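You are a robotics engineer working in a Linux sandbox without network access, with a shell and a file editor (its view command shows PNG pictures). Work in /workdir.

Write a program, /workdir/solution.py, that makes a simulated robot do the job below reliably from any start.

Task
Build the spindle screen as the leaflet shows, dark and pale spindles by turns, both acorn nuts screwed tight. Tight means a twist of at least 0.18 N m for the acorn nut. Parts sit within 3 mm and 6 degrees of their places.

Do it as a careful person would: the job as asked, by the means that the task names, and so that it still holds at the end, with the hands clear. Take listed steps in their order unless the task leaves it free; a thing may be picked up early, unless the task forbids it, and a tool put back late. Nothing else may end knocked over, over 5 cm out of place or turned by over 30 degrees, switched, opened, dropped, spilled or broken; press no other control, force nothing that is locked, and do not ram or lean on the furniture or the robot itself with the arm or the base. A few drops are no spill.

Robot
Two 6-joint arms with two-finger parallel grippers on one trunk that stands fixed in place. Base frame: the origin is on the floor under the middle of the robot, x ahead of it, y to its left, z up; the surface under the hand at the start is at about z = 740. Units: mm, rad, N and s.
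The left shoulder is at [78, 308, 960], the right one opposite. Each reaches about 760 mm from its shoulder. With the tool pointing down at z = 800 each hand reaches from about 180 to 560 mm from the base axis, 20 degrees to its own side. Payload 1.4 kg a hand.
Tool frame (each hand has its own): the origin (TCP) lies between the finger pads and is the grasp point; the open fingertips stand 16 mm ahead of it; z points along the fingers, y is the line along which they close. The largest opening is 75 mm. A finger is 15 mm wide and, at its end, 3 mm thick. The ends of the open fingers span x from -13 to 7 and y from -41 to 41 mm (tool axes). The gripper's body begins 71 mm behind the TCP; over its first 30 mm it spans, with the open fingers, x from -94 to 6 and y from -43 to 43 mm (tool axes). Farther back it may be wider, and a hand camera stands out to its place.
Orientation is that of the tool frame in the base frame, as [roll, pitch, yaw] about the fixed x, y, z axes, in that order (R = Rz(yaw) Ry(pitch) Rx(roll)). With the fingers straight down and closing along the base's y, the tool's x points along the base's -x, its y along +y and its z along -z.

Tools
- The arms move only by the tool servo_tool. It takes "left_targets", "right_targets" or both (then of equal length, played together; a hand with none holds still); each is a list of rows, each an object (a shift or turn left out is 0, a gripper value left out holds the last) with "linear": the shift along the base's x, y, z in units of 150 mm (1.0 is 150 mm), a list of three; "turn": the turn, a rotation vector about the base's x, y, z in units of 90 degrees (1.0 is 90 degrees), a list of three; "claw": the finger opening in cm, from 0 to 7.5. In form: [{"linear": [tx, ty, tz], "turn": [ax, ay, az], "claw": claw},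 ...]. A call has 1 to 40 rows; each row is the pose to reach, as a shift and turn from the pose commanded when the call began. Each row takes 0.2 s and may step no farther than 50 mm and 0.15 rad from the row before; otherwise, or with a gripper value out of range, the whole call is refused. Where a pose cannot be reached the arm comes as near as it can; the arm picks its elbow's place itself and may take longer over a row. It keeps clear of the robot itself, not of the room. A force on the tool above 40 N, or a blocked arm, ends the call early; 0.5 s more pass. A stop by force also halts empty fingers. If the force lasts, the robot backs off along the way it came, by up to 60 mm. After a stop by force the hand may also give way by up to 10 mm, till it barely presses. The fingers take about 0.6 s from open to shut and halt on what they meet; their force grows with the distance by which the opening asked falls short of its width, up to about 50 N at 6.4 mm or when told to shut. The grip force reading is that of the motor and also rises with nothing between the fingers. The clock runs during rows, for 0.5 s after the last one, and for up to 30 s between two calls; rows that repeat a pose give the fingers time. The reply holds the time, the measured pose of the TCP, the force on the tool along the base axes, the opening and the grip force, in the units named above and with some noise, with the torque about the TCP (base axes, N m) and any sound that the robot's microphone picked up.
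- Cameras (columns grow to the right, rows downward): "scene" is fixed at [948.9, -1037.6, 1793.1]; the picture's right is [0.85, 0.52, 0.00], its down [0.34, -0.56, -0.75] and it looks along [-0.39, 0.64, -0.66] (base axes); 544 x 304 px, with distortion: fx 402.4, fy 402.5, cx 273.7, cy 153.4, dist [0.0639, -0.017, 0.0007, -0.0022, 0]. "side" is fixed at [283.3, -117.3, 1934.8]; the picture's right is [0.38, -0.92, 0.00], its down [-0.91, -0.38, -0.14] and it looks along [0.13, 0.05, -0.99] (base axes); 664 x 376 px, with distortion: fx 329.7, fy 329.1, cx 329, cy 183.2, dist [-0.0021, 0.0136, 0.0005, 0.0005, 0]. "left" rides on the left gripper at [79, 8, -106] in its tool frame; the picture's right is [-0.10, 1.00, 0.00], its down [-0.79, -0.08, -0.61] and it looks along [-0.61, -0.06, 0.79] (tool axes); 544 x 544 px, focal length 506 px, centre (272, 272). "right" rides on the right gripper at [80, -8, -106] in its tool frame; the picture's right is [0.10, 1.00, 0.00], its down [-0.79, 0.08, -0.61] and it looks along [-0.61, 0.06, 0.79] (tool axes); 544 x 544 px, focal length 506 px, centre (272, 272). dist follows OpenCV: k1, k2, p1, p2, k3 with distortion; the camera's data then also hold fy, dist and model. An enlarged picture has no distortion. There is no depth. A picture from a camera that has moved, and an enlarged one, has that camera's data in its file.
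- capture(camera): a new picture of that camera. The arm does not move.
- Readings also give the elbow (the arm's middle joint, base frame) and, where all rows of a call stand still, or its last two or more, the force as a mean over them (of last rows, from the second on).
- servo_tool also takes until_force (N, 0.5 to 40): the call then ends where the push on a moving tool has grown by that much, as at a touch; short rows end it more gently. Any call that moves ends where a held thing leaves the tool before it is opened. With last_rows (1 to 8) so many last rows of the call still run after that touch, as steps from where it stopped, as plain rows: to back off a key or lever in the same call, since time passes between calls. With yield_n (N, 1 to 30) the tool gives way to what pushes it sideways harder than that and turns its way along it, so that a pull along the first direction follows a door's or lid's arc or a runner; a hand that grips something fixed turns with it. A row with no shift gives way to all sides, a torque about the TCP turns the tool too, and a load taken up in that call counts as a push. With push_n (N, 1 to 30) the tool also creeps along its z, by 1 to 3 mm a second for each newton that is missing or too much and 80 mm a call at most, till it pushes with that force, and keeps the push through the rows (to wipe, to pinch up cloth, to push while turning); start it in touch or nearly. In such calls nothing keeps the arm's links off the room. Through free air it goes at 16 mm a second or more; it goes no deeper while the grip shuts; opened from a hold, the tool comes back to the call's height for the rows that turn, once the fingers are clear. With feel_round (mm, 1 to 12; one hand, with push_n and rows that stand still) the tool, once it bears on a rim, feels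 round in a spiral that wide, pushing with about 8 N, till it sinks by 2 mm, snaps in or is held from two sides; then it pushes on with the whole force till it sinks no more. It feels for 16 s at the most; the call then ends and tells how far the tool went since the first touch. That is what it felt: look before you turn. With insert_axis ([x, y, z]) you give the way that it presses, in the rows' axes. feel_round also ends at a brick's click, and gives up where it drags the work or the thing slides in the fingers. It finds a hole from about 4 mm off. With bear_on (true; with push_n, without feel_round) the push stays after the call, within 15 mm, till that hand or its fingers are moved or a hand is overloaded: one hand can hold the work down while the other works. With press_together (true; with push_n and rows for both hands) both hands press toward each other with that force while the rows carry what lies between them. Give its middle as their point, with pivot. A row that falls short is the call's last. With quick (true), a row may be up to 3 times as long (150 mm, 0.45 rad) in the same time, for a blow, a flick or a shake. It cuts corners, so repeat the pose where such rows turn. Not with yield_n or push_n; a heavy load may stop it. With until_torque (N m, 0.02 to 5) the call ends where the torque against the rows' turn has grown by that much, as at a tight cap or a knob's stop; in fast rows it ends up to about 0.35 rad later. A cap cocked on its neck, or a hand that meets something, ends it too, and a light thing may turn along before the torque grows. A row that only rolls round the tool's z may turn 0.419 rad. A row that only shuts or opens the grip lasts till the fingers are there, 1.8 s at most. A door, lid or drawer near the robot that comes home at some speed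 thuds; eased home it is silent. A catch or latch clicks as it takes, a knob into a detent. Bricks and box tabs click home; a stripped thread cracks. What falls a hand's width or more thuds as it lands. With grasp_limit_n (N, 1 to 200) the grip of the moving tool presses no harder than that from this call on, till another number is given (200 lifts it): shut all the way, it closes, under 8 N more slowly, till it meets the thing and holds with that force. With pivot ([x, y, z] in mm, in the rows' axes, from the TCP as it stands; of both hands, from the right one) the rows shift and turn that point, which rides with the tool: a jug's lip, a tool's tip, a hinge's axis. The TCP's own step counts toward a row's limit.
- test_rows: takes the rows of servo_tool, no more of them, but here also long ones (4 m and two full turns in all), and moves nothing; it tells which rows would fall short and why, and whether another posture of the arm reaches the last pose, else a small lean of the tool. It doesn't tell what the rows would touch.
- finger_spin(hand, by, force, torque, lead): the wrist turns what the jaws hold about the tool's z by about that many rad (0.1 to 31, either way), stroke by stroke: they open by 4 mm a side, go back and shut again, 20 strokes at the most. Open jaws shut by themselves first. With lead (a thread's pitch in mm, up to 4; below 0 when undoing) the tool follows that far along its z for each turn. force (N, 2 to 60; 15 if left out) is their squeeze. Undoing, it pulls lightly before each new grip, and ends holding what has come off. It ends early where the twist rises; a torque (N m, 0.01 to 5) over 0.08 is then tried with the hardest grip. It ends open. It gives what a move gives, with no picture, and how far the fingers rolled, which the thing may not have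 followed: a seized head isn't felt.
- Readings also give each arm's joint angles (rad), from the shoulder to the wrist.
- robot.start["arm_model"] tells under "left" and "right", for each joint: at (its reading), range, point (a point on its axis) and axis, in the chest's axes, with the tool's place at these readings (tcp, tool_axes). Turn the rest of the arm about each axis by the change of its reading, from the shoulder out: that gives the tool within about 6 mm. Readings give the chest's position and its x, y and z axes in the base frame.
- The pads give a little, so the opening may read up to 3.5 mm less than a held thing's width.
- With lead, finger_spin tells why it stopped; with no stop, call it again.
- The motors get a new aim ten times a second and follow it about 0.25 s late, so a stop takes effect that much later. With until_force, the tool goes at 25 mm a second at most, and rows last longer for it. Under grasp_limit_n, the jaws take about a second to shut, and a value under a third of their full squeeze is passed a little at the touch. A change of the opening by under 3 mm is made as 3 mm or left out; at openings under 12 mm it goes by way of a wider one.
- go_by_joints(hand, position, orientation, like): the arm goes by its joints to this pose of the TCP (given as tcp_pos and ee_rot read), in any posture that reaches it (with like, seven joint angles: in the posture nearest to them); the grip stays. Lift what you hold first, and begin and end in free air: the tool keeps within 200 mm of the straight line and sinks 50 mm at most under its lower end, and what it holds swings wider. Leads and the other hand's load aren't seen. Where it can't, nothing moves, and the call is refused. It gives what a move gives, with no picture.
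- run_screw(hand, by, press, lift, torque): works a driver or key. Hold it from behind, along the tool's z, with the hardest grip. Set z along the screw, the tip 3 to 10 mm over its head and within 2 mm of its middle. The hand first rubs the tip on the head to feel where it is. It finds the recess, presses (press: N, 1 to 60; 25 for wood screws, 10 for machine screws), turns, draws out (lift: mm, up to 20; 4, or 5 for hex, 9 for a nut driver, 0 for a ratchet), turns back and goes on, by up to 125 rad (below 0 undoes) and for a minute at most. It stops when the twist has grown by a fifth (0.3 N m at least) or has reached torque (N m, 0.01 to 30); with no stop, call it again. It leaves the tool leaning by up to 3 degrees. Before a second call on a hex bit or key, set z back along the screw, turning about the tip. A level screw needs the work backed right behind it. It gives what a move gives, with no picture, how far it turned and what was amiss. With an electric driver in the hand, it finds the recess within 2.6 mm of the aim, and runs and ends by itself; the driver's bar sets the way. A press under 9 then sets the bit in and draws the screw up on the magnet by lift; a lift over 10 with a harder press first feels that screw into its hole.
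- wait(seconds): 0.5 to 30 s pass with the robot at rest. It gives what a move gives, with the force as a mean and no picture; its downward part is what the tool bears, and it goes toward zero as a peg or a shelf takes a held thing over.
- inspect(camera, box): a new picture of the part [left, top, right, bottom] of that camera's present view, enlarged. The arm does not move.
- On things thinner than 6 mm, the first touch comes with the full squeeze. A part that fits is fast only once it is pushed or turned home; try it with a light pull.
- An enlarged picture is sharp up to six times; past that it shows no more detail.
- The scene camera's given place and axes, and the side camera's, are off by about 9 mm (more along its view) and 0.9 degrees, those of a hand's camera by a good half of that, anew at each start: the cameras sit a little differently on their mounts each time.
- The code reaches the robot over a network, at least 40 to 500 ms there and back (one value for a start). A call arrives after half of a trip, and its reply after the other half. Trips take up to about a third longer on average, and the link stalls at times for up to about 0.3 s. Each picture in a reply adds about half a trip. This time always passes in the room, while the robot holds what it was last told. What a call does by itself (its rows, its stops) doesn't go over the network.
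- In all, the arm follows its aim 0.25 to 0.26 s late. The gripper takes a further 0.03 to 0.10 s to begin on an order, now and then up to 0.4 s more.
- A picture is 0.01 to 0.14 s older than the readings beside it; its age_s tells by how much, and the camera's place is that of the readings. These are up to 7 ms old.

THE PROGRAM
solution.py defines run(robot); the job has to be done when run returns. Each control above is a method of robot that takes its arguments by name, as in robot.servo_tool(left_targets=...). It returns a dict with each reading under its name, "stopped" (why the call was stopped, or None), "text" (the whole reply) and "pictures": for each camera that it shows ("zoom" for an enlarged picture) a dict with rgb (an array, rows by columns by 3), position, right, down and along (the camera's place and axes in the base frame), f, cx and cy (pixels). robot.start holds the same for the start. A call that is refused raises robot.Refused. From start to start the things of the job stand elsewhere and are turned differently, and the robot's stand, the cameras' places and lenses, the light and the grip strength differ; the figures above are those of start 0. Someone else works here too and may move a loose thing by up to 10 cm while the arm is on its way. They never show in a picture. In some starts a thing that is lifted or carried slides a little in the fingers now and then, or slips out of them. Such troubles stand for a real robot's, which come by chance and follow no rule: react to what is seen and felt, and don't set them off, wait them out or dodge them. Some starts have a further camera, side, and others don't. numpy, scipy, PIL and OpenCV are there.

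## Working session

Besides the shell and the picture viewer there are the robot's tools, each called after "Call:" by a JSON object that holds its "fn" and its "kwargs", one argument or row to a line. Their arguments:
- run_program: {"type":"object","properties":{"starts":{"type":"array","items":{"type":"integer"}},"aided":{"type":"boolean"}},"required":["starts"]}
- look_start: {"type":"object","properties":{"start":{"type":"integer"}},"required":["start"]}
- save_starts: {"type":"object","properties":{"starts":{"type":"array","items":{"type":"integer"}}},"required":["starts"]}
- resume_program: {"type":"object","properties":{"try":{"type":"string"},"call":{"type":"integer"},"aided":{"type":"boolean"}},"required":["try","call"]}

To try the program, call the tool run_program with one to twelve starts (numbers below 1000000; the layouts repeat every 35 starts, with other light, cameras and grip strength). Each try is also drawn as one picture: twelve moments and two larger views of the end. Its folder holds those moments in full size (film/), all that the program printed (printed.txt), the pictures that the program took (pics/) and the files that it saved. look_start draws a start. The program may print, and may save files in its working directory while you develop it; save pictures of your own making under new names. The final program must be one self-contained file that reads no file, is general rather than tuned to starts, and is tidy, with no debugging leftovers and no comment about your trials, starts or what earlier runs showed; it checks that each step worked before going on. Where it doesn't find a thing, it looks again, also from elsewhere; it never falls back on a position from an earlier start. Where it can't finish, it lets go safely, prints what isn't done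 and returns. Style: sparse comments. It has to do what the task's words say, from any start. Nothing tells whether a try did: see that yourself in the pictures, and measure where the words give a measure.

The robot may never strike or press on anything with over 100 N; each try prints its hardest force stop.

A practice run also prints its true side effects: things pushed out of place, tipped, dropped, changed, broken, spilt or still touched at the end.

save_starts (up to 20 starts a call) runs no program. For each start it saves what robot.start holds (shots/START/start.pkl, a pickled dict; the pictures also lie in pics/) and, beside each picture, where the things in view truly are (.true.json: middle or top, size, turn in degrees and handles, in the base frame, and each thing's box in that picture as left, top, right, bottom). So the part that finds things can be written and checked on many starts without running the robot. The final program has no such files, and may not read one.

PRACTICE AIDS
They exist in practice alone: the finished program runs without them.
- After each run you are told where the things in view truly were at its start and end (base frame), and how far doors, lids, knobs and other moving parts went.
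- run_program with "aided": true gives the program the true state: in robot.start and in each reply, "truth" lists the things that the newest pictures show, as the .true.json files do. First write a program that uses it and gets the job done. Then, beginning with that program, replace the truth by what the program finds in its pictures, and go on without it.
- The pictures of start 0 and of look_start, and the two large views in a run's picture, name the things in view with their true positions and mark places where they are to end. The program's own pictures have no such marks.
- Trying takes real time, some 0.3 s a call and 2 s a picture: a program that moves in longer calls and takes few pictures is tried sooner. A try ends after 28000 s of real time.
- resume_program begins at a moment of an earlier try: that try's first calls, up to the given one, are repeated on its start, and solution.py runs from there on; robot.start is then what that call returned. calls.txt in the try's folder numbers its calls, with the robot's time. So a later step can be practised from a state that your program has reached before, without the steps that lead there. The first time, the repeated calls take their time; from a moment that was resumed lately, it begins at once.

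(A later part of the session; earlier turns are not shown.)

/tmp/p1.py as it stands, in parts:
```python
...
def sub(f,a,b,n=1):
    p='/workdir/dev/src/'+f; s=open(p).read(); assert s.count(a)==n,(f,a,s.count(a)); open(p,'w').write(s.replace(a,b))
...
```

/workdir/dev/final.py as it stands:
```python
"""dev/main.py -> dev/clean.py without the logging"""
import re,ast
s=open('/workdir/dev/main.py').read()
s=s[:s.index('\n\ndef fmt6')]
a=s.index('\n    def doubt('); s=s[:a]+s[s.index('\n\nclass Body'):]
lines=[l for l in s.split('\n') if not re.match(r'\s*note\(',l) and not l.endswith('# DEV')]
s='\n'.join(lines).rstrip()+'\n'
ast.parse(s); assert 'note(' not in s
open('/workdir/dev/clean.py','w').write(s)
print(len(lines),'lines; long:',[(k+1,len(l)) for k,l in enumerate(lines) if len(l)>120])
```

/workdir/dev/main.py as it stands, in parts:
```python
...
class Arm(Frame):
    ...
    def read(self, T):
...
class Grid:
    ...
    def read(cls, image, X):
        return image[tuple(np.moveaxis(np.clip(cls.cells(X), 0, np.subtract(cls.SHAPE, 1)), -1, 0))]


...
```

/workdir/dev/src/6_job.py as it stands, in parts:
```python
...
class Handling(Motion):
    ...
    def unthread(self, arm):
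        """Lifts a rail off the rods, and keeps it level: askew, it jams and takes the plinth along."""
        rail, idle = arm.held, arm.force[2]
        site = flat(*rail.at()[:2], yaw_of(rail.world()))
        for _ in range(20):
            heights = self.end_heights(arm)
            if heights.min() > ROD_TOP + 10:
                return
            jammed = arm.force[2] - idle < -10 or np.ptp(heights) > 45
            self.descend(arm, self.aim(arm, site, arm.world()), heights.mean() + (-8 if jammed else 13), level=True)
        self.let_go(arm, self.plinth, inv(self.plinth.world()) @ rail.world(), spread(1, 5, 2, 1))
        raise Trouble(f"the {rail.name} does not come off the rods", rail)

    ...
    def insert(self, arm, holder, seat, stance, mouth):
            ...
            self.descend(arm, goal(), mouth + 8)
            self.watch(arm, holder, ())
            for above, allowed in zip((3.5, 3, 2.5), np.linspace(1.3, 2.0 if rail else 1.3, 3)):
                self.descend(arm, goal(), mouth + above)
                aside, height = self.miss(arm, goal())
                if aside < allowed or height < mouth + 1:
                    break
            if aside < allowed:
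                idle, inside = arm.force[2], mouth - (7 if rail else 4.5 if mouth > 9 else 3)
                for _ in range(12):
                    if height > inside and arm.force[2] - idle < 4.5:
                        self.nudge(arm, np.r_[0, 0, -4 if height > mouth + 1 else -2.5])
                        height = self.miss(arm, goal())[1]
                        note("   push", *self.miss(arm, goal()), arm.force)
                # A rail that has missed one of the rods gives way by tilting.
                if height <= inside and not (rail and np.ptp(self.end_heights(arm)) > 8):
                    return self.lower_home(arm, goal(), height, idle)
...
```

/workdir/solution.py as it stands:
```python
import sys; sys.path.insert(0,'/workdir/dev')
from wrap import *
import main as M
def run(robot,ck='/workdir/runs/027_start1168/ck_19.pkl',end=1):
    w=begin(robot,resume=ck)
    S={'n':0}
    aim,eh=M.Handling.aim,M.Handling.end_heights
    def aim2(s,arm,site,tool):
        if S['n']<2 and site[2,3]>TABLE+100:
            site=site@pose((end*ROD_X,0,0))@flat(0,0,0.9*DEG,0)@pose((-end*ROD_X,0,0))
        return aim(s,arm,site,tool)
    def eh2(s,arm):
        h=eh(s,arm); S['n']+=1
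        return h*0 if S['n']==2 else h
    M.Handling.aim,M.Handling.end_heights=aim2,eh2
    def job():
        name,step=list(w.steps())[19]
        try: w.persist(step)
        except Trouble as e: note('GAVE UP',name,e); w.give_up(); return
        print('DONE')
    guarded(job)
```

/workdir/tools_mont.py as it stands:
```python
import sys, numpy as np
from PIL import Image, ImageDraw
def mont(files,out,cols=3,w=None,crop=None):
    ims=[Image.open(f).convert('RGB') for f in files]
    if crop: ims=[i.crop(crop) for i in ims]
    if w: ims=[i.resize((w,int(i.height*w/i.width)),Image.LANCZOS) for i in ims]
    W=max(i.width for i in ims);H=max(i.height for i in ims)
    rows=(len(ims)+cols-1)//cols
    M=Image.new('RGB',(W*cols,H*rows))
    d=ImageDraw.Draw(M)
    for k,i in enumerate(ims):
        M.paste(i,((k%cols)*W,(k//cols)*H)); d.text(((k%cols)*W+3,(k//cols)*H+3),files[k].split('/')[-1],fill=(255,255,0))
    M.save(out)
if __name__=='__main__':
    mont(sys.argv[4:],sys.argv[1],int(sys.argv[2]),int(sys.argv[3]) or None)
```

Call:
{"fn": "resume_program", "kwargs": {
  "try": "027_start1168",
  "call": 577
}}

```text
start 1168: the program ran to its end; ended at 1354 s after 212 calls; force stops 0; side effects: none; picture: runs/029_start1168/film.png
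truly, at the start (base frame, mm): screen plinth middle [539.0, -57.0, 843.0], turned -96.0 degrees; bobbin spindle middle [486.0, -357.0, 789.0], turned -84.0 degrees; ball spindle middle [541.0, 364.0, 789.0], turned -99.0 degrees; bobbin spindle middle [492.0, -407.0, 789.0], turned -84.0 degrees; ball spindle middle [549.0, 414.0, 789.0], turned -99.0 degrees; ball spindle middle [533.0, 315.0, 789.0], turned -99.0 degrees; bobbin spindle middle [497.0, -456.0, 789.0], turned -84.0 degrees; ball spindle middle [526.0, 265.0, 789.0], turned -99.0 degrees; bobbin spindle middle [502.0, -506.0, 789.0], turned -84.0 degrees; ball spindle middle [599.0, 380.0, 789.0], turned -99.0 degrees; ball spindle middle [591.0, 331.0, 789.0], turned -99.0 degrees; bobbin spindle middle [549.0, -426.0, 789.0], turned -84.0 degrees; ball spindle middle [584.0, 282.0, 789.0], turned -99.0 degrees; bobbin spindle middle [554.0, -475.0, 789.0], turned -84.0 degrees; pierced rail middle [407.0, -12.0, 751.0], turned -89.0 degrees; inlaid rail middle [282.0, -44.0, 751.0], turned -85.0 degrees
truly, at the end (base frame, mm): screen plinth middle [427.0, -56.0, 843.0], turned -90.0 degrees; bobbin spindle middle [427.0, -56.0, 803.0], turned -74.0 degrees; ball spindle middle [427.0, -182.0, 803.0], turned -165.0 degrees; bobbin spindle middle [427.0, 28.0, 803.0], turned 2.0 degrees; ball spindle middle [428.0, -56.0, 883.0], turned -167.0 degrees; ball spindle middle [427.0, -139.0, 883.0], turned -120.0 degrees; bobbin spindle middle [428.0, 70.0, 883.0], turned 15.0 degrees; ball spindle middle [427.0, 70.0, 803.0], turned -46.0 degrees; bobbin spindle middle [427.0, -182.0, 883.0], turned -14.0 degrees; ball spindle middle [427.0, -14.0, 803.0], turned -149.0 degrees; ball spindle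 middle [427.0, -98.0, 803.0], turned -150.0 degrees; bobbin spindle middle [428.0, -98.0, 883.0], turned -45.0 degrees; ball spindle middle [428.0, 28.0, 883.0], turned -104.0 degrees; bobbin spindle middle [428.0, -14.0, 883.0], turned -15.0 degrees; pierced rail middle [428.0, -56.0, 843.0], turned -90.0 degrees; inlaid rail middle [427.0, -56.0, 923.0], turned -90.0 degrees
Trouble: the inlaid rail is not down on the spindles.
Trouble: the inlaid rail is not where it was.
DONE
```

```bash
cd /workdir; cp dev/clean_028.py solution.py; grep -v 'bad \[\]\|seen\|   home' runs/029_start1168/log.txt | cut -c1-130 | awk '!/   down/ || (++n%3==0)' | head -120
```

```text
[577 0s] plan inlaid rail 10.00 ('right', [0.64, -0.0, -0.77, -0.0, -0.0, 21.0])
[589 1034s] settled 0.65 [-0.2  0.6 -0. ] [-0.2  0.1  0.1]
[590 1036s] opening 33.40 [-0.7 -0.1 -0.6]
[594 1040s] lifted [-0.4  0.1 21.3] [-0.1 -0.5 -0. ] [ 0.5 -0.2 -5.6] 33.40
[603 1062s] in hand [-0.1 -0.2  0.1] [ 0.  -0.1 -0. ] doubt 0.39
[606 1066s]    down 48.00 3.42 47.05 [ 3.   1.7 -1.5]
[608 1067s] in hand [-0.   0.  -0.1] [-0.   0.  -0.1] doubt 0.53
[610 1070s]    down 38.00 1.05 37.92 [-4.6 -1.6 -2.3]
[611 1071s]    push 0.92 36.45 [ 0.  -0.4  0.3]
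[612 1072s]    push 0.86 32.53 [0.2 1.8 2.8]
[612 1072s] MISSED
[616 1079s] in hand [ 0.3 -0.1 -0.2] [ 0.1  1.  -0.1] doubt 0.97
[618 1082s]    down 48.00 3.15 45.16 [6.1 3.3 0.1]
[620 1083s] in hand [-0.1  0.  -0.1] [-0.  0.  0.] doubt 0.94
[622 1086s]    down 38.00 0.52 39.22 [-4.1 -1.1 -3.3]
[623 1087s]    push 0.43 36.72 [ 0.9 -0.4  1.2]
[623 1087s] MISSED
[627 1091s] in hand [ 0.4 -0.  -0.3] [ 0.2  0.1 -0.2] doubt 0.79
[629 1094s]    down 48.00 3.02 47.76 [3.  1.7 1.1]
[631 1095s] in hand [-0.1 -0.  -0. ] [-0.  -0.1  0. ] doubt 0.76
[633 1098s]    down 38.00 0.55 37.65 [ 0.5  1.  -0.4]
[634 1099s]    push 0.56 34.75 [ 0.  -0.2  2.8]
[635 1100s]    push 0.65 31.94 [2.1 0.1 2.5]
[636 1101s]    push 1.92 29.04 [2.3 1.9 3.8]
[637 1102s]    push 1.66 28.09 [-1.1 -0.4  3.1]
[638 1103s]    push 1.19 26.45 [ 1.2 -0.3  5.3]
[640 1103s]    ends [207.2 189.9] [ 1.2 -0.3  5.3]
[640 1103s] MISSED
[644 1109s] in hand [-1.2 -0.1  1.1] [ 0.1  0.1 -0. ] doubt 0.63
[646 1112s]    down 48.00 3.91 48.42 [6.3 2.9 1. ]
[648 1113s] in hand [ 0.  0. -0.] [ 0.   0.2 -0. ] doubt 0.60
[650 1116s]    down 38.00 2.23 39.81 [0.  0.7 0. ]
[655 1121s] in hand [ 0.2 -0.  -0.3] [ 0.1 -0.3 -0.1] doubt 0.58
[656 1123s]    down 48.00 2.34 48.56 [2.5 0.6 0.1]
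[658 1124s] in hand [-0.   0.   0.1] [ 0.   0.4 -0. ] doubt 0.52
[660 1127s]    down 38.00 0.73 37.77 [ 0.1 -0.1  0.6]
[661 1128s]    push 0.97 34.51 [1.2 0.  3.6]
[662 1129s]    push 0.95 33.93 [-0.9  0.   3.4]
[663 1130s]    push 0.92 30.44 [1.1 1.3 2.6]
[664 1131s]    push 1.11 28.05 [0.7 1.1 3.5]
[665 1132s]    push 0.81 26.53 [ 0.  -1.4  5.9]
[667 1132s]    ends [206.1 191.5] [ 0.  -1.4  5.9]
[669 1139s]    SHAKE 7.31 23.03 [2.9 3.3 9.6]
[670 1143s]    SHAKE 7.31 23.23 [3.1 4.5 9. ]
[671 1147s]    SHAKE 7.43 23.11 [3.2 1.5 9.3]
[672 1152s]    SHAKE 7.73 24.40 [ 3.9  1.8 10.7]
[673 1153s]    left 24.40
[679 1162s] lies 24.40 [True, True] [ 0.6 -0.  22.4] [0.9 6.8 0.1]
[679 1162s] TROUBLE Trouble('the inlaid rail is not down on the spindles') 
[689 1192s]   pic 27 right study 0.7s jump 0.4 0.3 n 16 bad ['inlaid rail']
[694 1209s] plan inlaid rail 7.21 ('left', [-0.64, 0.0, -0.77, 42.0, -0.0, 21.0])
[697 1215s]   pic 29 left study 1.2s jump 0.1 0.1 n 2 bad ['inlaid rail']
[697 1215s] TROUBLE Trouble('the inlaid rail is not where it was') 
[704 1237s] plan inlaid rail 5.82 ('right', [0.5, 0.0, -0.87, -21.0, 0.0, 21.0])
[712 1249s] settled 0.48 [-0.   0.1  0.5] [-0.2 -0.  -0.7]
[713 1250s] opening 33.40 [6.5 3.2 0.9]
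[716 1250s]    ends [210.5 172.9] [6.5 3.2 0.9]
[719 1253s]    ends [217.8 174.7] [ 8.2  7.3 -3.9]
[722 1256s]    ends [227.  176.1] [ 5.6  5.1 -8.3]
[723 1258s]    down 193.56 11.16 195.88 [ 3.1 -0.5 -1. ]
[725 1258s]    ends [208.8 180.4] [ 3.1 -0.5 -1. ]
[728 1261s]    ends [215.7 187.7] [-3.  -3.3 -5.4]
[731 1263s]    ends [226.  194.3] [ 0.1 -3.1 -5.9]
[732 1266s]    down 223.15 16.68 234.96 [ 2.9  1.3 -1.4]
[734 1266s]    ends [231.9 237. ] [ 2.9  1.3 -1.4]
[734 1266s] STOW inlaid rail [304.   0.] 90.00 42.00
[742 1281s] set down 0.75 -0.29 [-3.3 -4.5  9.7]
[745 1284s] plan inlaid rail 7.52 ('right', [0.5, -0.0, -0.87, -0.0, -0.0, 21.0])
[750 1291s] settled 0.97 [ 0.1 -0.6  0.8] [0.2 0.1 0. ]
[751 1293s] opening 33.40 [-3.4 -3.2  2.8]
[755 1297s] lifted [-0.9  0.6 24.7] [-0.2  0.1 -0. ] [ 2.   2.2 -3.3] 33.40
[764 1318s] in hand [ 0.8 -0.4 -0.9] [ 0.5  0.2 -0.3] doubt 0.47
[765 1319s]    down 48.00 1.42 47.83 [1.5 0.5 0.6]
[767 1320s] in hand [ 0. -0. -0.] [ 0.  -0.2  0. ] doubt 0.51
[769 1323s]    push 1.23 33.04 [6.9 2.3 1.4]
[770 1324s]    push 0.95 32.27 [3.7 1.8 0.1]
[771 1325s]    push 1.07 28.22 [6.5 3.3 0.4]
[772 1326s]    push 1.73 25.20 [ 6.6  2.5 -0.2]
[774 1326s]    ends [198.4 194.6] [ 6.6  2.5 -0.2]
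[781 1335s]    left 0.59
[789 1354s] lies 0.59 [True, True] [ 0.1 -0.4  0.2] [-0.5  0.  -0. ]
[789 1354s] END real 1526s cpu 30s
```

```bash
cd /workdir; cat > /tmp/t2.py <<'EOF'
import glob,re,numpy as np,collections
R=collections.defaultdict(list)
for d in sorted(glob.glob('/workdir/runs/02[67]_*')):
    L=open(d+'/log.txt').read().split('\n'); kind=None; seq=[]
    fz=lambda l: float(l[l.rindex('[')+1:l.rindex(']')].split()[-1])
    for k,l in enumerate(L):
        if '=====' in l: kind='rail' if 'rail' in l else 'nut' if 'nut' in l else 'spindle'
        if '   push' in l and '   down' in L[k-1]:
            j=k; f=[]
            while '   push' in L[j]: f.append(fz(L[j])); j+=1
            R[kind].append((fz(L[k-1]),f[0],max(f),'MISSED' in L[j]))
for kind,r in R.items():
    r=np.array(r); ok=r[:,3]==0
    print(kind,len(r),'missed',(~ok).sum())
    for n,c in (('idle',r[ok,0]),('first',r[ok,1]),('max',r[ok,2])): print('  ',n,np.percentile(c,[0,5,25,50,75,95,100]).round(1))
    print('   missed:',[tuple(x) for x in r[~ok,:3].tolist()][:26])
EOF
python /tmp/t2.py
```

```text
spindle 342 missed 6
   idle [-1.5  0.2  1.5  1.9  2.3  2.8  3.5]
   first [-0.3  0.9  1.6  2.   2.4  2.9  3.4]
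   max [0.9 1.7 2.2 2.5 2.7 3.2 5.2]
   missed: [(1.7, 4.2, 7.1), (-0.1, 1.6, 6.2), (1.0, 1.7, 6.2), (1.6, 5.0, 8.7), (1.6, 1.9, 6.2), (-2.4, 2.1, 2.1)]
rail 62 missed 16
   idle [-2.9 -1.   0.3  0.6  1.   1.5  1.9]
   first [-0.8 -0.2  0.2  0.7  1.2  1.6  3. ]
   max [-0.1  0.4  0.8  1.1  1.6  2.   3.5]
   missed: [(-0.1, 0.4, 4.9), (0.5, 1.7, 6.6), (-0.2, 1.2, 4.8), (1.1, 1.1, 8.2), (-0.1, 1.7, 6.6), (0.7, 0.2, 8.0), (0.2, 0.0, 10.2), (1.3, 1.4, 7.9), (0.2, 0.5, 6.1), (0.9, -0.1, 7.2), (0.5, 1.8, 5.9), (0.2, 1.2, 7.4), (0.6, 0.8, 9.1), (-0.6, 0.9, 8.3), (-2.4, 0.4, 4.4), (0.4, 1.5, 6.2)]
nut 39 missed 0
   idle [-0.1  0.8  1.2  1.4  1.7  2.1  2.4]
   first [-0.1  0.1  1.   1.5  1.9  2.2  2.3]
   max [0.5 0.8 1.4 1.8 2.2 2.8 4. ]
   missed: []
```

```bash
cd /workdir; cat > /tmp/p18.py <<'EOF'
exec(open('/tmp/p1.py').read().split("sub('1_base.py'")[0])
sub('6_job.py','''idle, inside = arm.force[2], mouth''','''idle, inside = max(arm.force[2], 0), mouth''')
sub('6_job.py','''        rail, idle = arm.held, arm.force[2]
''','''        rail, idle, slant = arm.held, arm.force[2], np.inf
''')
sub('6_job.py','''            jammed = arm.force[2] - idle < -10 or np.ptp(heights) > 45
''','''            jammed = arm.force[2] - idle < -10 or np.ptp(heights) > max(slant + 3, 12)
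            slant = np.ptp(heights)
''')
EOF
python /tmp/p18.py; sh dev/build.sh; python dev/final.py; python /tmp/unused.py; python dev/mock.py 11 3 2>&1 | tail; cp dev/clean.py solution.py; cp dev/clean.py dev/clean_030.py; python -c "import solution"
```

```text
2249 lines; long: []
outline 135 {'step'}
unused def run
start 11 ok calls 591 pics 169 t 1416 cpu 26
     bringing the plint: MOVE [509. -23.] -92.0 [430. -15.] -90.0 2
     bringing the plint: STOW nut [320.  80.] 0.0 39.0
     the inlaid rail: plan inlaid rail -99 None
     the inlaid rail: DRAW right [55.  0. 15.] 0.1
start 3 ok calls 587 pics 166 t 1448 cpu 23
     bringing the plint: MOVE [488.  99.] -95.0 [410.  60.] -90.0 2
     bringing the plint: STOW pierced rail [ 312. -120.] -90.0 24.0
```

Call:
{"fn": "run_program", "kwargs": {
  "starts": [1225,1227,1228,1230,1232,1233,1234,1236,1237,1239,1243,1257]
}}

```text
start 1225: the program ran to its end; ended at 1831 s after 892 calls; force stops 0; side effects: none; picture: runs/030_start1225/film.png
truly, at the start (base frame, mm): screen plinth middle [563.0, -117.0, 843.0], turned -86.0 degrees; bobbin spindle middle [422.0, -375.0, 789.0], turned -90.0 degrees; bobbin spindle middle [422.0, -425.0, 789.0], turned -90.0 degrees; ball spindle middle [551.0, 330.0, 789.0], turned -98.0 degrees; bobbin spindle middle [423.0, -475.0, 789.0], turned -90.0 degrees; ball spindle middle [531.0, 182.0, 789.0], turned -98.0 degrees; bobbin spindle middle [423.0, -525.0, 789.0], turned -90.0 degrees; ball spindle middle [602.0, 298.0, 789.0], turned -98.0 degrees; ball spindle middle [596.0, 248.0, 789.0], turned -98.0 degrees; bobbin spindle middle [478.0, -449.0, 789.0], turned -90.0 degrees; ball spindle middle [589.0, 199.0, 789.0], turned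 -98.0 degrees; bobbin spindle middle [478.0, -499.0, 789.0], turned -90.0 degrees; pierced rail middle [446.0, -91.0, 751.0], turned -83.0 degrees; inlaid rail middle [342.0, -97.0, 751.0], turned -92.0 degrees; bobbin spindle middle [477.0, -399.0, 789.0], turned -90.0 degrees; acorn nut middle [388.0, 140.0, 756.0], turned -77.0 degrees
truly, at the end (base frame, mm): screen plinth middle [397.0, -57.0, 843.0], turned -90.0 degrees; bobbin spindle middle [397.0, -58.0, 803.0], turned 0.0 degrees; ball spindle middle [397.0, -57.0, 883.0], turned -165.0 degrees; bobbin spindle middle [398.0, 26.0, 803.0], turned -1.0 degrees; ball spindle middle [397.0, -141.0, 883.0], turned -106.0 degrees; ball spindle middle [397.0, -184.0, 803.0], turned -150.0 degrees; bobbin spindle middle [397.0, 69.0, 883.0], turned 15.0 degrees; ball spindle middle [398.0, 69.0, 803.0], turned -123.0 degrees; bobbin spindle middle [397.0, -184.0, 883.0], turned -18.0 degrees; ball spindle middle [398.0, 26.0, 883.0], turned -165.0 degrees; ball spindle middle [397.0, -99.0, 803.0], turned -136.0 degrees; bobbin spindle middle [397.0, -99.0, 883.0], turned -46.0 degrees; ball spindle middle [398.0, -15.0, 803.0], turned -136.0 degrees; bobbin spindle middle [397.0, -16.0, 883.0], turned -14.0 degrees; pierced rail middle [397.0, -57.0, 843.0], turned -90.0 degrees; inlaid rail middle [397.0, -57.0, 923.0], turned -90.0 degrees
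Trouble: the nut has been moved.
The screen is built and both nuts are tight.

start 1227: the program ran to its end; ended at 1493 s after 846 calls; force stops 0; side effects: none; picture: runs/030_start1227/film.png
truly, at the start (base frame, mm): screen plinth middle [566.0, 10.0, 843.0], turned -96.0 degrees; bobbin spindle middle [493.0, -308.0, 789.0], turned -112.0 degrees; ball spindle middle [510.0, 366.0, 789.0], turned -71.0 degrees; bobbin spindle middle [474.0, -355.0, 789.0], turned -112.0 degrees; ball spindle middle [493.0, 413.0, 789.0], turned -71.0 degrees; ball spindle middle [526.0, 319.0, 789.0], turned -71.0 degrees; bobbin spindle middle [455.0, -401.0, 789.0], turned -112.0 degrees; ball spindle middle [543.0, 272.0, 789.0], turned -71.0 degrees; bobbin spindle middle [436.0, -447.0, 789.0], turned -112.0 degrees; ball spindle middle [553.0, 408.0, 789.0], turned -71.0 degrees; ball spindle middle [570.0, 361.0, 789.0], turned -71.0 degrees; bobbin spindle middle [516.0, -398.0, 789.0], turned -112.0 degrees; ball spindle middle [587.0, 314.0, 789.0], turned -71.0 degrees; bobbin spindle middle [497.0, -445.0, 789.0], turned -112.0 degrees; pierced rail middle [437.0, -11.0, 751.0], turned -91.0 degrees; inlaid rail middle [347.0, 50.0, 751.0], turned -89.0 degrees
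truly, at the end (base frame, mm): screen plinth middle [445.0, -1.0, 843.0], turned -90.0 degrees; bobbin spindle middle [445.0, -43.0, 883.0], turned -75.0 degrees; ball spindle middle [445.0, 41.0, 803.0], turned -106.0 degrees; bobbin spindle middle [445.0, -86.0, 803.0], turned -106.0 degrees; ball spindle middle [445.0, 125.0, 803.0], turned -90.0 degrees; ball spindle middle [446.0, -128.0, 803.0], turned -136.0 degrees; bobbin spindle middle [445.0, 40.0, 883.0], turned -61.0 degrees; ball spindle middle [446.0, -85.0, 883.0], turned -60.0 degrees; bobbin spindle middle [445.0, -1.0, 803.0], turned -15.0 degrees; ball spindle middle [445.0, 82.0, 883.0], turned -151.0 degrees; ball spindle middle [445.0, -43.0, 803.0], turned -120.0 degrees; bobbin spindle middle [445.0, 124.0, 883.0], turned -60.0 degrees; ball spindle middle [446.0, -1.0, 883.0], turned -73.0 degrees; bobbin spindle middle [446.0, -127.0, 883.0], turned -44.0 degrees; pierced rail middle [445.0, -1.0, 843.0], turned -90.0 degrees; inlaid rail middle [445.0, -2.0, 923.0], turned -90.0 degrees
The screen is built and both nuts are tight.

start 1228: the program ran to its end; ended at 1609 s after 889 calls; force stops 0; side effects: none; picture: runs/030_start1228/film.png
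truly, at the start (base frame, mm): screen plinth middle [488.0, 99.0, 843.0], turned -95.0 degrees; bobbin spindle middle [392.0, -252.0, 789.0], turned -51.0 degrees; ball spindle middle [442.0, 487.0, 789.0], turned -73.0 degrees; bobbin spindle middle [424.0, -291.0, 789.0], turned -51.0 degrees; ball spindle middle [427.0, 535.0, 789.0], turned -73.0 degrees; ball spindle middle [456.0, 440.0, 789.0], turned -73.0 degrees; bobbin spindle middle [455.0, -330.0, 789.0], turned -51.0 degrees; ball spindle middle [471.0, 392.0, 789.0], turned -73.0 degrees; bobbin spindle middle [487.0, -369.0, 789.0], turned -51.0 degrees; ball spindle middle [487.0, 528.0, 789.0], turned -73.0 degrees; ball spindle middle [502.0, 480.0, 789.0], turned -73.0 degrees; bobbin spindle middle [482.0, -276.0, 789.0], turned -51.0 degrees; ball spindle middle [516.0, 432.0, 789.0], turned -73.0 degrees; bobbin spindle middle [514.0, -315.0, 789.0], turned -51.0 degrees; pierced rail middle [343.0, 102.0, 751.0], turned -87.0 degrees; inlaid rail middle [265.0, 122.0, 751.0], turned -96.0 degrees
truly, at the end (base frame, mm): screen plinth middle [391.0, 60.0, 843.0], turned -90.0 degrees; bobbin spindle middle [391.0, 60.0, 803.0], turned 15.0 degrees; ball spindle middle [391.0, 144.0, 883.0], turned -103.0 degrees; bobbin spindle middle [391.0, 102.0, 883.0], turned -14.0 degrees; ball spindle middle [391.0, -66.0, 803.0], turned -166.0 degrees; ball spindle middle [392.0, 102.0, 803.0], turned -120.0 degrees; bobbin spindle middle [391.0, 18.0, 883.0], turned 0.0 degrees; ball spindle middle [392.0, 186.0, 803.0], turned -134.0 degrees; bobbin spindle middle [391.0, -66.0, 883.0], turned 0.0 degrees; ball spindle middle [391.0, 60.0, 883.0], turned -180.0 degrees; ball spindle middle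 [391.0, -24.0, 883.0], turned -165.0 degrees; bobbin spindle middle [391.0, 144.0, 803.0], turned 14.0 degrees; ball spindle middle [391.0, 18.0, 803.0], turned -135.0 degrees; bobbin spindle middle [391.0, 186.0, 883.0], turned 15.0 degrees; pierced rail middle [391.0, 60.0, 843.0], turned -90.0 degrees; inlaid rail middle [391.0, 60.0, 923.0], turned -90.0 degrees
Trouble: the nut is not where it was.
Trouble: the nut is not where it was.
Trouble: the nut is not where it was.
Trouble: the fingers missed the nut.
The screen is built and both nuts are tight.

start 1230: the program ran to its end; ended at 1604 s after 833 calls; force stops 0; side effects: none; picture: runs/030_start1230/film.png
truly, at the start (base frame, mm): screen plinth middle [583.0, -4.0, 843.0], turned -97.0 degrees; bobbin spindle middle [495.0, -313.0, 789.0], turned -75.0 degrees; ball spindle middle [515.0, 393.0, 789.0], turned -76.0 degrees; bobbin spindle middle [509.0, -361.0, 789.0], turned -75.0 degrees; ball spindle middle [503.0, 442.0, 789.0], turned -76.0 degrees; ball spindle middle [528.0, 345.0, 789.0], turned -76.0 degrees; bobbin spindle middle [522.0, -410.0, 789.0], turned -75.0 degrees; ball spindle middle [540.0, 296.0, 789.0], turned -76.0 degrees; bobbin spindle middle [535.0, -458.0, 789.0], turned -75.0 degrees; ball spindle middle [563.0, 431.0, 789.0], turned -76.0 degrees; ball spindle middle [575.0, 382.0, 789.0], turned -76.0 degrees; bobbin spindle middle [568.0, -371.0, 789.0], turned -75.0 degrees; ball spindle middle [587.0, 334.0, 789.0], turned -76.0 degrees; bobbin spindle middle [582.0, -419.0, 789.0], turned -75.0 degrees; pierced rail middle [439.0, 40.0, 751.0], turned -88.0 degrees; inlaid rail middle [342.0, 58.0, 751.0], turned -89.0 degrees
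truly, at the end (base frame, mm): screen plinth middle [432.0, -1.0, 843.0], turned -91.0 degrees; bobbin spindle middle [431.0, -85.0, 803.0], turned -74.0 degrees; ball spindle middle [432.0, 41.0, 803.0], turned -120.0 degrees; bobbin spindle middle [433.0, 42.0, 883.0], turned -18.0 degrees; ball spindle middle [433.0, 125.0, 803.0], turned 162.0 degrees; ball spindle middle [433.0, 83.0, 883.0], turned -76.0 degrees; bobbin spindle middle [431.0, -127.0, 883.0], turned -15.0 degrees; ball spindle middle [431.0, -127.0, 803.0], turned -136.0 degrees; bobbin spindle middle [431.0, -42.0, 883.0], turned -31.0 degrees; ball spindle middle [432.0, -43.0, 803.0], turned -135.0 degrees; ball spindle middle [432.0, -1.0, 883.0], turned -166.0 degrees; bobbin spindle middle [433.0, 83.0, 803.0], turned 12.0 degrees; ball spindle middle [432.0, -85.0, 883.0], turned -77.0 degrees; bobbin spindle middle [433.0, 125.0, 883.0], turned -17.0 degrees; pierced rail middle [432.0, -1.0, 843.0], turned -91.0 degrees; inlaid rail middle [432.0, -1.0, 923.0], turned -90.0 degrees
The screen is built and both nuts are tight.

start 1232: the program ran to its end; ended at 1704 s after 846 calls; force stops 0; side effects: none; picture: runs/030_start1232/film.png
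truly, at the start (base frame, mm): screen plinth middle [534.0, 81.0, 843.0], turned -101.0 degrees; bobbin spindle middle [388.0, -224.0, 789.0], turned -69.0 degrees; ball spindle middle [541.0, 459.0, 789.0], turned -84.0 degrees; bobbin spindle middle [406.0, -271.0, 789.0], turned -69.0 degrees; ball spindle middle [536.0, 508.0, 789.0], turned -84.0 degrees; ball spindle middle [547.0, 409.0, 789.0], turned -84.0 degrees; bobbin spindle middle [425.0, -317.0, 789.0], turned -69.0 degrees; ball spindle middle [552.0, 359.0, 789.0], turned -84.0 degrees; bobbin spindle middle [443.0, -364.0, 789.0], turned -69.0 degrees; ball spindle middle [593.0, 490.0, 789.0], turned -84.0 degrees; ball spindle middle [599.0, 440.0, 789.0], turned -84.0 degrees; bobbin spindle middle [467.0, -274.0, 789.0], turned -69.0 degrees; ball spindle middle [604.0, 390.0, 789.0], turned -84.0 degrees; bobbin spindle middle [485.0, -321.0, 789.0], turned -69.0 degrees; pierced rail middle [375.0, 80.0, 751.0], turned -89.0 degrees; inlaid rail middle [288.0, 84.0, 751.0], turned -92.0 degrees
truly, at the end (base frame, mm): screen plinth middle [386.0, 74.0, 843.0], turned -91.0 degrees; bobbin spindle middle [386.0, 115.0, 883.0], turned -29.0 degrees; ball spindle middle [388.0, 200.0, 803.0], turned -76.0 degrees; bobbin spindle middle [385.0, -10.0, 803.0], turned -74.0 degrees; ball spindle middle [387.0, 115.0, 803.0], turned -137.0 degrees; ball spindle middle [387.0, 157.0, 883.0], turned -92.0 degrees; bobbin spindle middle [388.0, 199.0, 883.0], turned -3.0 degrees; ball spindle middle [385.0, -52.0, 803.0], turned -151.0 degrees; bobbin spindle middle [384.0, -53.0, 883.0], turned -15.0 degrees; ball spindle middle [386.0, 32.0, 803.0], turned -153.0 degrees; ball spindle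 middle [386.0, 73.0, 883.0], turned -105.0 degrees; bobbin spindle middle [387.0, 158.0, 803.0], turned 0.0 degrees; ball spindle middle [385.0, -11.0, 883.0], turned -151.0 degrees; bobbin spindle middle [385.0, 31.0, 883.0], turned -17.0 degrees; pierced rail middle [386.0, 73.0, 843.0], turned -91.0 degrees; inlaid rail middle [386.0, 73.0, 923.0], turned -91.0 degrees
The screen is built and both nuts are tight.

start 1233: the program ran to its end; ended at 1622 s after 884 calls; force stops 0; side effects: none; picture: runs/030_start1233/film.png
truly, at the start (base frame, mm): screen plinth middle [600.0, -35.0, 843.0], turned 77.0 degrees; bobbin spindle middle [550.0, -336.0, 789.0], turned -123.0 degrees; ball spindle middle [526.0, 362.0, 789.0], turned -107.0 degrees; bobbin spindle middle [523.0, -378.0, 789.0], turned -123.0 degrees; ball spindle middle [540.0, 410.0, 789.0], turned -107.0 degrees; ball spindle middle [512.0, 314.0, 789.0], turned -107.0 degrees; bobbin spindle middle [496.0, -420.0, 789.0], turned -123.0 degrees; ball spindle middle [497.0, 266.0, 789.0], turned -107.0 degrees; bobbin spindle middle [469.0, -462.0, 789.0], turned -123.0 degrees; ball spindle middle [586.0, 370.0, 789.0], turned -107.0 degrees; ball spindle middle [572.0, 323.0, 789.0], turned -107.0 degrees; bobbin spindle middle [556.0, -429.0, 789.0], turned -123.0 degrees; ball spindle middle [557.0, 275.0, 789.0], turned -107.0 degrees; bobbin spindle middle [528.0, -471.0, 789.0], turned -123.0 degrees; pierced rail middle [430.0, -79.0, 751.0], turned 87.0 degrees; inlaid rail middle [342.0, -70.0, 751.0], turned -96.0 degrees
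truly, at the end (base frame, mm): screen plinth middle [399.0, -57.0, 843.0], turned 89.0 degrees; bobbin spindle middle [399.0, -15.0, 883.0], turned -78.0 degrees; ball spindle middle [397.0, -141.0, 883.0], turned -121.0 degrees; bobbin spindle middle [397.0, -99.0, 883.0], turned -91.0 degrees; ball spindle middle [398.0, -57.0, 883.0], turned 163.0 degrees; ball spindle middle [397.0, -183.0, 803.0], turned -165.0 degrees; bobbin spindle middle [399.0, -57.0, 803.0], turned -30.0 degrees; ball spindle middle [400.0, 69.0, 803.0], turned -133.0 degrees; bobbin spindle middle [397.0, -183.0, 883.0], turned -42.0 degrees; ball spindle middle [399.0, 26.0, 883.0], turned 165.0 degrees; ball spindle middle [399.0, -15.0, 803.0], turned -149.0 degrees; bobbin spindle middle [399.0, 27.0, 803.0], turned -31.0 degrees; ball spindle middle [398.0, -99.0, 803.0], turned -149.0 degrees; bobbin spindle middle [397.0, -141.0, 803.0], turned -104.0 degrees; pierced rail middle [398.0, -57.0, 843.0], turned 89.0 degrees; inlaid rail middle [398.0, -57.0, 923.0], turned -91.0 degrees
The screen is built and both nuts are tight.

start 1234: the program ran to its end; ended at 1702 s after 865 calls; force stops 0; side effects: none; picture: runs/030_start1234/film.png
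truly, at the start (base frame, mm): screen plinth middle [505.0, 3.0, 843.0], turned -99.0 degrees; bobbin spindle middle [522.0, -291.0, 789.0], turned -111.0 degrees; ball spindle middle [463.0, 398.0, 789.0], turned -84.0 degrees; bobbin spindle middle [504.0, -338.0, 789.0], turned -111.0 degrees; ball spindle middle [458.0, 448.0, 789.0], turned -84.0 degrees; ball spindle middle [468.0, 349.0, 789.0], turned -84.0 degrees; bobbin spindle middle [486.0, -384.0, 789.0], turned -111.0 degrees; ball spindle middle [473.0, 299.0, 789.0], turned -84.0 degrees; bobbin spindle middle [468.0, -431.0, 789.0], turned -111.0 degrees; ball spindle middle [515.0, 429.0, 789.0], turned -84.0 degrees; ball spindle middle [520.0, 379.0, 789.0], turned -84.0 degrees; bobbin spindle middle [547.0, -381.0, 789.0], turned -111.0 degrees; ball spindle middle [525.0, 329.0, 789.0], turned -84.0 degrees; bobbin spindle middle [529.0, -427.0, 789.0], turned -111.0 degrees; pierced rail middle [346.0, -85.0, 751.0], turned -86.0 degrees; inlaid rail middle [274.0, 7.0, 751.0], turned -91.0 degrees
truly, at the end (base frame, mm): screen plinth middle [440.0, 3.0, 843.0], turned -89.0 degrees; bobbin spindle middle [439.0, 45.0, 883.0], turned -61.0 degrees; ball spindle middle [439.0, 87.0, 883.0], turned -104.0 degrees; bobbin spindle middle [441.0, -81.0, 803.0], turned -105.0 degrees; ball spindle middle [441.0, -123.0, 803.0], turned -164.0 degrees; ball spindle middle [440.0, -40.0, 803.0], turned -134.0 degrees; bobbin spindle middle [438.0, 129.0, 883.0], turned -57.0 degrees; ball spindle middle [440.0, 3.0, 883.0], turned -164.0 degrees; bobbin spindle middle [439.0, 87.0, 803.0], turned -89.0 degrees; ball spindle middle [440.0, 45.0, 803.0], turned -133.0 degrees; ball spindle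 middle [441.0, -81.0, 883.0], turned -164.0 degrees; bobbin spindle middle [442.0, -123.0, 883.0], turned -59.0 degrees; ball spindle middle [438.0, 129.0, 803.0], turned -120.0 degrees; bobbin spindle middle [441.0, -39.0, 883.0], turned -57.0 degrees; pierced rail middle [440.0, 3.0, 843.0], turned -89.0 degrees; inlaid rail middle [440.0, 3.0, 923.0], turned -89.0 degrees
The screen is built and both nuts are tight.

start 1236: the program ran to its end; ended at 1456 s after 739 calls; force stops 0; side effects: none; picture: runs/030_start1236/film.png
truly, at the start (base frame, mm): screen plinth middle [509.0, -23.0, 843.0], turned -92.0 degrees; bobbin spindle middle [488.0, -289.0, 789.0], turned -102.0 degrees; ball spindle middle [387.0, 366.0, 789.0], turned -106.0 degrees; bobbin spindle middle [477.0, -338.0, 789.0], turned -102.0 degrees; ball spindle middle [402.0, 413.0, 789.0], turned -106.0 degrees; ball spindle middle [373.0, 318.0, 789.0], turned -106.0 degrees; bobbin spindle middle [466.0, -387.0, 789.0], turned -102.0 degrees; ball spindle middle [359.0, 270.0, 789.0], turned -106.0 degrees; bobbin spindle middle [456.0, -436.0, 789.0], turned -102.0 degrees; ball spindle middle [447.0, 374.0, 789.0], turned -106.0 degrees; ball spindle middle [433.0, 326.0, 789.0], turned -106.0 degrees; bobbin spindle middle [526.0, -374.0, 789.0], turned -102.0 degrees; ball spindle middle [419.0, 278.0, 789.0], turned -106.0 degrees; bobbin spindle middle [515.0, -423.0, 789.0], turned -102.0 degrees; pierced rail middle [279.0, -60.0, 751.0], turned -78.0 degrees; inlaid rail middle [180.0, -16.0, 751.0], turned 93.0 degrees
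truly, at the end (base frame, mm): screen plinth middle [415.0, -15.0, 843.0], turned -90.0 degrees; bobbin spindle middle [415.0, -15.0, 803.0], turned -29.0 degrees; ball spindle middle [415.0, -56.0, 803.0], turned -167.0 degrees; bobbin spindle middle [415.0, 27.0, 883.0], turned -48.0 degrees; ball spindle middle [415.0, 27.0, 803.0], turned -151.0 degrees; ball spindle middle [416.0, -141.0, 803.0], turned -163.0 degrees; bobbin spindle middle [415.0, -99.0, 803.0], turned -90.0 degrees; ball spindle middle [415.0, -99.0, 883.0], turned -180.0 degrees; bobbin spindle middle [415.0, -57.0, 883.0], turned -57.0 degrees; ball spindle middle [414.0, 69.0, 883.0], turned -124.0 degrees; ball spindle middle [414.0, -15.0, 883.0], turned -178.0 degrees; bobbin spindle middle [415.0, -141.0, 883.0], turned -45.0 degrees; ball spindle middle [414.0, 111.0, 803.0], turned -135.0 degrees; bobbin spindle middle [414.0, 70.0, 803.0], turned -15.0 degrees; pierced rail middle [414.0, -15.0, 843.0], turned -90.0 degrees; inlaid rail middle [269.0, -74.0, 756.0], turned 98.0 degrees
Trouble: the inlaid rail has been moved.
Trouble: the inlaid rail slipped out of the fingers.
Trouble: the fingers missed the inlaid rail.
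Trouble: the fingers missed the inlaid rail.
Trouble: the fingers missed the inlaid rail.
Trouble: the fingers missed the inlaid rail.
Trouble: the fingers missed the inlaid rail.
Stopped at the inlaid rail: the fingers missed the inlaid rail. Not done: the inlaid rail, the first nut, the second nut, tightening the nuts, checking the screen, clearing the hands.

start 1237: the program ran to its end; ended at 1509 s after 771 calls; force stops 0; side effects: none; picture: runs/030_start1237/film.png
truly, at the start (base frame, mm): screen plinth middle [470.0, -32.0, 843.0], turned -86.0 degrees; bobbin spindle middle [440.0, -338.0, 789.0], turned -90.0 degrees; ball spindle middle [349.0, 348.0, 789.0], turned -67.0 degrees; bobbin spindle middle [440.0, -388.0, 789.0], turned -90.0 degrees; ball spindle middle [329.0, 394.0, 789.0], turned -67.0 degrees; ball spindle middle [369.0, 302.0, 789.0], turned -67.0 degrees; bobbin spindle middle [440.0, -438.0, 789.0], turned -90.0 degrees; ball spindle middle [389.0, 256.0, 789.0], turned -67.0 degrees; bobbin spindle middle [441.0, -488.0, 789.0], turned -90.0 degrees; ball spindle middle [390.0, 393.0, 789.0], turned -67.0 degrees; ball spindle middle [410.0, 347.0, 789.0], turned -67.0 degrees; bobbin spindle middle [495.0, -413.0, 789.0], turned -90.0 degrees; ball spindle middle [429.0, 301.0, 789.0], turned -67.0 degrees; bobbin spindle middle [495.0, -463.0, 789.0], turned -90.0 degrees; pierced rail middle [346.0, -68.0, 751.0], turned -90.0 degrees; inlaid rail middle [288.0, -70.0, 751.0], turned -88.0 degrees
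truly, at the end (base frame, mm): screen plinth middle [468.0, -31.0, 843.0], turned -86.0 degrees; bobbin spindle middle [470.0, -74.0, 883.0], turned -56.0 degrees; ball spindle middle [471.0, -73.0, 803.0], turned -116.0 degrees; bobbin spindle middle [468.0, -31.0, 803.0], turned -71.0 degrees; ball spindle middle [468.0, -32.0, 883.0], turned -161.0 degrees; ball spindle middle [476.0, -157.0, 803.0], turned -132.0 degrees; bobbin spindle middle [462.0, 52.0, 803.0], turned 3.0 degrees; ball spindle middle [464.0, 11.0, 803.0], turned -102.0 degrees; bobbin spindle middle [476.0, -158.0, 883.0], turned -11.0 degrees; ball spindle middle [462.0, 53.0, 883.0], turned -86.0 degrees; ball spindle middle [459.0, 94.0, 803.0], turned -102.0 degrees; bobbin spindle middle [473.0, -115.0, 803.0], turned -70.0 degrees; ball spindle middle [473.0, -115.0, 883.0], turned -56.0 degrees; bobbin spindle middle [459.0, 94.0, 883.0], turned -27.0 degrees; pierced rail middle [468.0, -32.0, 843.0], turned 94.0 degrees; inlaid rail middle [467.0, -32.0, 923.0], turned -86.0 degrees
The screen is built and both nuts are tight.

start 1239: the program ran to its end; ended at 1818 s after 886 calls; force stops 1, the hardest at 57 N; side effects: none; picture: runs/030_start1239/film.png
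truly, at the start (base frame, mm): screen plinth middle [508.0, -48.0, 843.0], turned -97.0 degrees; bobbin spindle middle [465.0, -335.0, 789.0], turned -51.0 degrees; ball spindle middle [507.0, 320.0, 789.0], turned -122.0 degrees; bobbin spindle middle [497.0, -374.0, 789.0], turned -51.0 degrees; ball spindle middle [533.0, 363.0, 789.0], turned -122.0 degrees; ball spindle middle [480.0, 278.0, 789.0], turned -122.0 degrees; bobbin spindle middle [529.0, -413.0, 789.0], turned -51.0 degrees; ball spindle middle [454.0, 236.0, 789.0], turned -122.0 degrees; bobbin spindle middle [560.0, -452.0, 789.0], turned -51.0 degrees; ball spindle middle [567.0, 313.0, 789.0], turned -122.0 degrees; ball spindle middle [540.0, 270.0, 789.0], turned -122.0 degrees; bobbin spindle middle [555.0, -359.0, 789.0], turned -51.0 degrees; ball spindle middle [514.0, 228.0, 789.0], turned -122.0 degrees; bobbin spindle middle [587.0, -397.0, 789.0], turned -51.0 degrees; pierced rail middle [386.0, 15.0, 751.0], turned -90.0 degrees; inlaid rail middle [293.0, -93.0, 751.0], turned -76.0 degrees
truly, at the end (base frame, mm): screen plinth middle [406.0, -43.0, 843.0], turned -85.0 degrees; bobbin spindle middle [413.0, -127.0, 803.0], turned -38.0 degrees; ball spindle middle [409.0, -85.0, 803.0], turned -176.0 degrees; bobbin spindle middle [417.0, -169.0, 883.0], turned -9.0 degrees; ball spindle middle [402.0, -1.0, 803.0], turned -174.0 degrees; ball spindle middle [395.0, 83.0, 803.0], turned -160.0 degrees; bobbin spindle middle [402.0, -2.0, 883.0], turned 6.0 degrees; ball spindle middle [417.0, -169.0, 803.0], turned -158.0 degrees; bobbin spindle middle [410.0, -85.0, 883.0], turned 5.0 degrees; ball spindle middle [399.0, 40.0, 883.0], turned 169.0 degrees; ball spindle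 middle [406.0, -44.0, 883.0], turned 169.0 degrees; bobbin spindle middle [398.0, 41.0, 803.0], turned 36.0 degrees; ball spindle middle [414.0, -127.0, 883.0], turned -115.0 degrees; bobbin spindle middle [395.0, 82.0, 883.0], turned 5.0 degrees; pierced rail middle [406.0, -43.0, 843.0], turned -85.0 degrees; inlaid rail middle [406.0, -43.0, 923.0], turned -85.0 degrees
Trouble: the inlaid rail slipped out of the fingers.
Trouble: the nut slipped out of the fingers.
The screen is built and both nuts are tight.

start 1243: the program ran to its end; ended at 1548 s after 879 calls; force stops 0; side effects: none; picture: runs/030_start1243/film.png
truly, at the start (base frame, mm): screen plinth middle [587.0, -20.0, 843.0], turned -84.0 degrees; bobbin spindle middle [505.0, -304.0, 789.0], turned -68.0 degrees; ball spindle middle [544.0, 373.0, 789.0], turned -118.0 degrees; bobbin spindle middle [523.0, -350.0, 789.0], turned -68.0 degrees; ball spindle middle [568.0, 417.0, 789.0], turned -118.0 degrees; ball spindle middle [520.0, 329.0, 789.0], turned -118.0 degrees; bobbin spindle middle [542.0, -397.0, 789.0], turned -68.0 degrees; ball spindle middle [496.0, 285.0, 789.0], turned -118.0 degrees; bobbin spindle middle [561.0, -443.0, 789.0], turned -68.0 degrees; ball spindle middle [604.0, 369.0, 789.0], turned -118.0 degrees; ball spindle middle [580.0, 325.0, 789.0], turned -118.0 degrees; bobbin spindle middle [584.0, -353.0, 789.0], turned -68.0 degrees; ball spindle middle [557.0, 281.0, 789.0], turned -118.0 degrees; bobbin spindle middle [602.0, -400.0, 789.0], turned -68.0 degrees; pierced rail middle [428.0, -22.0, 751.0], turned 98.0 degrees; inlaid rail middle [321.0, -1.0, 751.0], turned 98.0 degrees
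truly, at the end (base frame, mm): screen plinth middle [412.0, -41.0, 843.0], turned -91.0 degrees; bobbin spindle middle [412.0, 1.0, 883.0], turned -18.0 degrees; ball spindle middle [411.0, -125.0, 883.0], turned -121.0 degrees; bobbin spindle middle [410.0, -167.0, 883.0], turned -16.0 degrees; ball spindle middle [412.0, -83.0, 803.0], turned -180.0 degrees; ball spindle middle [413.0, 85.0, 803.0], turned 149.0 degrees; bobbin spindle middle [413.0, 86.0, 883.0], turned 12.0 degrees; ball spindle middle [411.0, -167.0, 803.0], turned 178.0 degrees; bobbin spindle middle [411.0, -83.0, 883.0], turned -15.0 degrees; ball spindle middle [413.0, 43.0, 883.0], turned -121.0 degrees; ball spindle middle [412.0, -41.0, 883.0], turned 164.0 degrees; bobbin spindle middle [412.0, -41.0, 803.0], turned -62.0 degrees; ball spindle middle [412.0, 1.0, 803.0], turned -164.0 degrees; bobbin spindle middle [413.0, 43.0, 803.0], turned 13.0 degrees; pierced rail middle [411.0, -41.0, 843.0], turned 89.0 degrees; inlaid rail middle [411.0, -41.0, 923.0], turned 89.0 degrees
The screen is built and both nuts are tight.

start 1257: the program ran to its end; ended at 1641 s after 853 calls; force stops 0; side effects: none; picture: runs/030_start1257/film.png
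truly, at the start (base frame, mm): screen plinth middle [462.0, -84.0, 843.0], turned -94.0 degrees; bobbin spindle middle [444.0, -355.0, 789.0], turned -87.0 degrees; ball spindle middle [421.0, 283.0, 789.0], turned -86.0 degrees; bobbin spindle middle [447.0, -405.0, 789.0], turned -87.0 degrees; ball spindle middle [418.0, 333.0, 789.0], turned -86.0 degrees; ball spindle middle [425.0, 234.0, 789.0], turned -86.0 degrees; bobbin spindle middle [450.0, -455.0, 789.0], turned -87.0 degrees; ball spindle middle [428.0, 184.0, 789.0], turned -86.0 degrees; bobbin spindle middle [453.0, -505.0, 789.0], turned -87.0 degrees; ball spindle middle [474.0, 312.0, 789.0], turned -86.0 degrees; ball spindle middle [478.0, 262.0, 789.0], turned -86.0 degrees; bobbin spindle middle [503.0, -427.0, 789.0], turned -87.0 degrees; ball spindle middle [481.0, 213.0, 789.0], turned -86.0 degrees; bobbin spindle middle [506.0, -477.0, 789.0], turned -87.0 degrees; pierced rail middle [352.0, -115.0, 751.0], turned -92.0 degrees; inlaid rail middle [245.0, -158.0, 751.0], turned -93.0 degrees
truly, at the end (base frame, mm): screen plinth middle [353.0, -88.0, 843.0], turned -91.0 degrees; bobbin spindle middle [353.0, -87.0, 803.0], turned -1.0 degrees; ball spindle middle [353.0, -4.0, 883.0], turned -165.0 degrees; bobbin spindle middle [353.0, -4.0, 803.0], turned -16.0 degrees; ball spindle middle [352.0, -130.0, 803.0], turned -149.0 degrees; ball spindle middle [352.0, -214.0, 803.0], turned -137.0 degrees; bobbin spindle middle [354.0, 38.0, 883.0], turned 15.0 degrees; ball spindle middle [352.0, -172.0, 883.0], turned -168.0 degrees; bobbin spindle middle [352.0, -214.0, 883.0], turned -15.0 degrees; ball spindle middle [353.0, -45.0, 803.0], turned -135.0 degrees; ball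 spindle middle [353.0, -87.0, 883.0], turned -150.0 degrees; bobbin spindle middle [352.0, -130.0, 883.0], turned -46.0 degrees; ball spindle middle [354.0, 39.0, 803.0], turned -120.0 degrees; bobbin spindle middle [353.0, -46.0, 883.0], turned -16.0 degrees; pierced rail middle [353.0, -88.0, 843.0], turned -91.0 degrees; inlaid rail middle [353.0, -88.0, 923.0], turned -90.0 degrees
Trouble: the right arm was stopped on its way.
The screen is built and both nuts are tight.
```

```bash
cd /workdir; cd runs/030_start1236/pics; ls *.png | sort -n | tail -52 | tr '\n' ' '; python /workdir/tools_mont.py /tmp/m.png 7 220 $(ls *.png | sort -n | tail -52 | head -28)
```

```text
591_right.png 593_right.png 599_right.png 606_left.png 612_left.png 614_left.png 626_right.png 629_right.png 631_right.png 634_right.png 642_zoom.png 643_zoom.png 647_right.png 649_right.png 652_right.png 658_left.png 660_left.png 671_right.png 678_left.png 679_zoom.png 680_zoom.png 685_right.png 687_right.png 692_left.png 695_left.png 697_right.png 699_left.png 701_right.png 704_left.png 707_left.png 709_right.png 711_left.png 713_right.png 716_left.png 719_left.png 721_right.png 723_right.png 725_right.png 727_left.png 730_left.png 732_left.png 742_right.png 749_left.png 755_right.png 757_right.png 766_right.png 772_left.png 775_left.png 777_left.png 788_right.png 791_right.png 793_right.png 
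```

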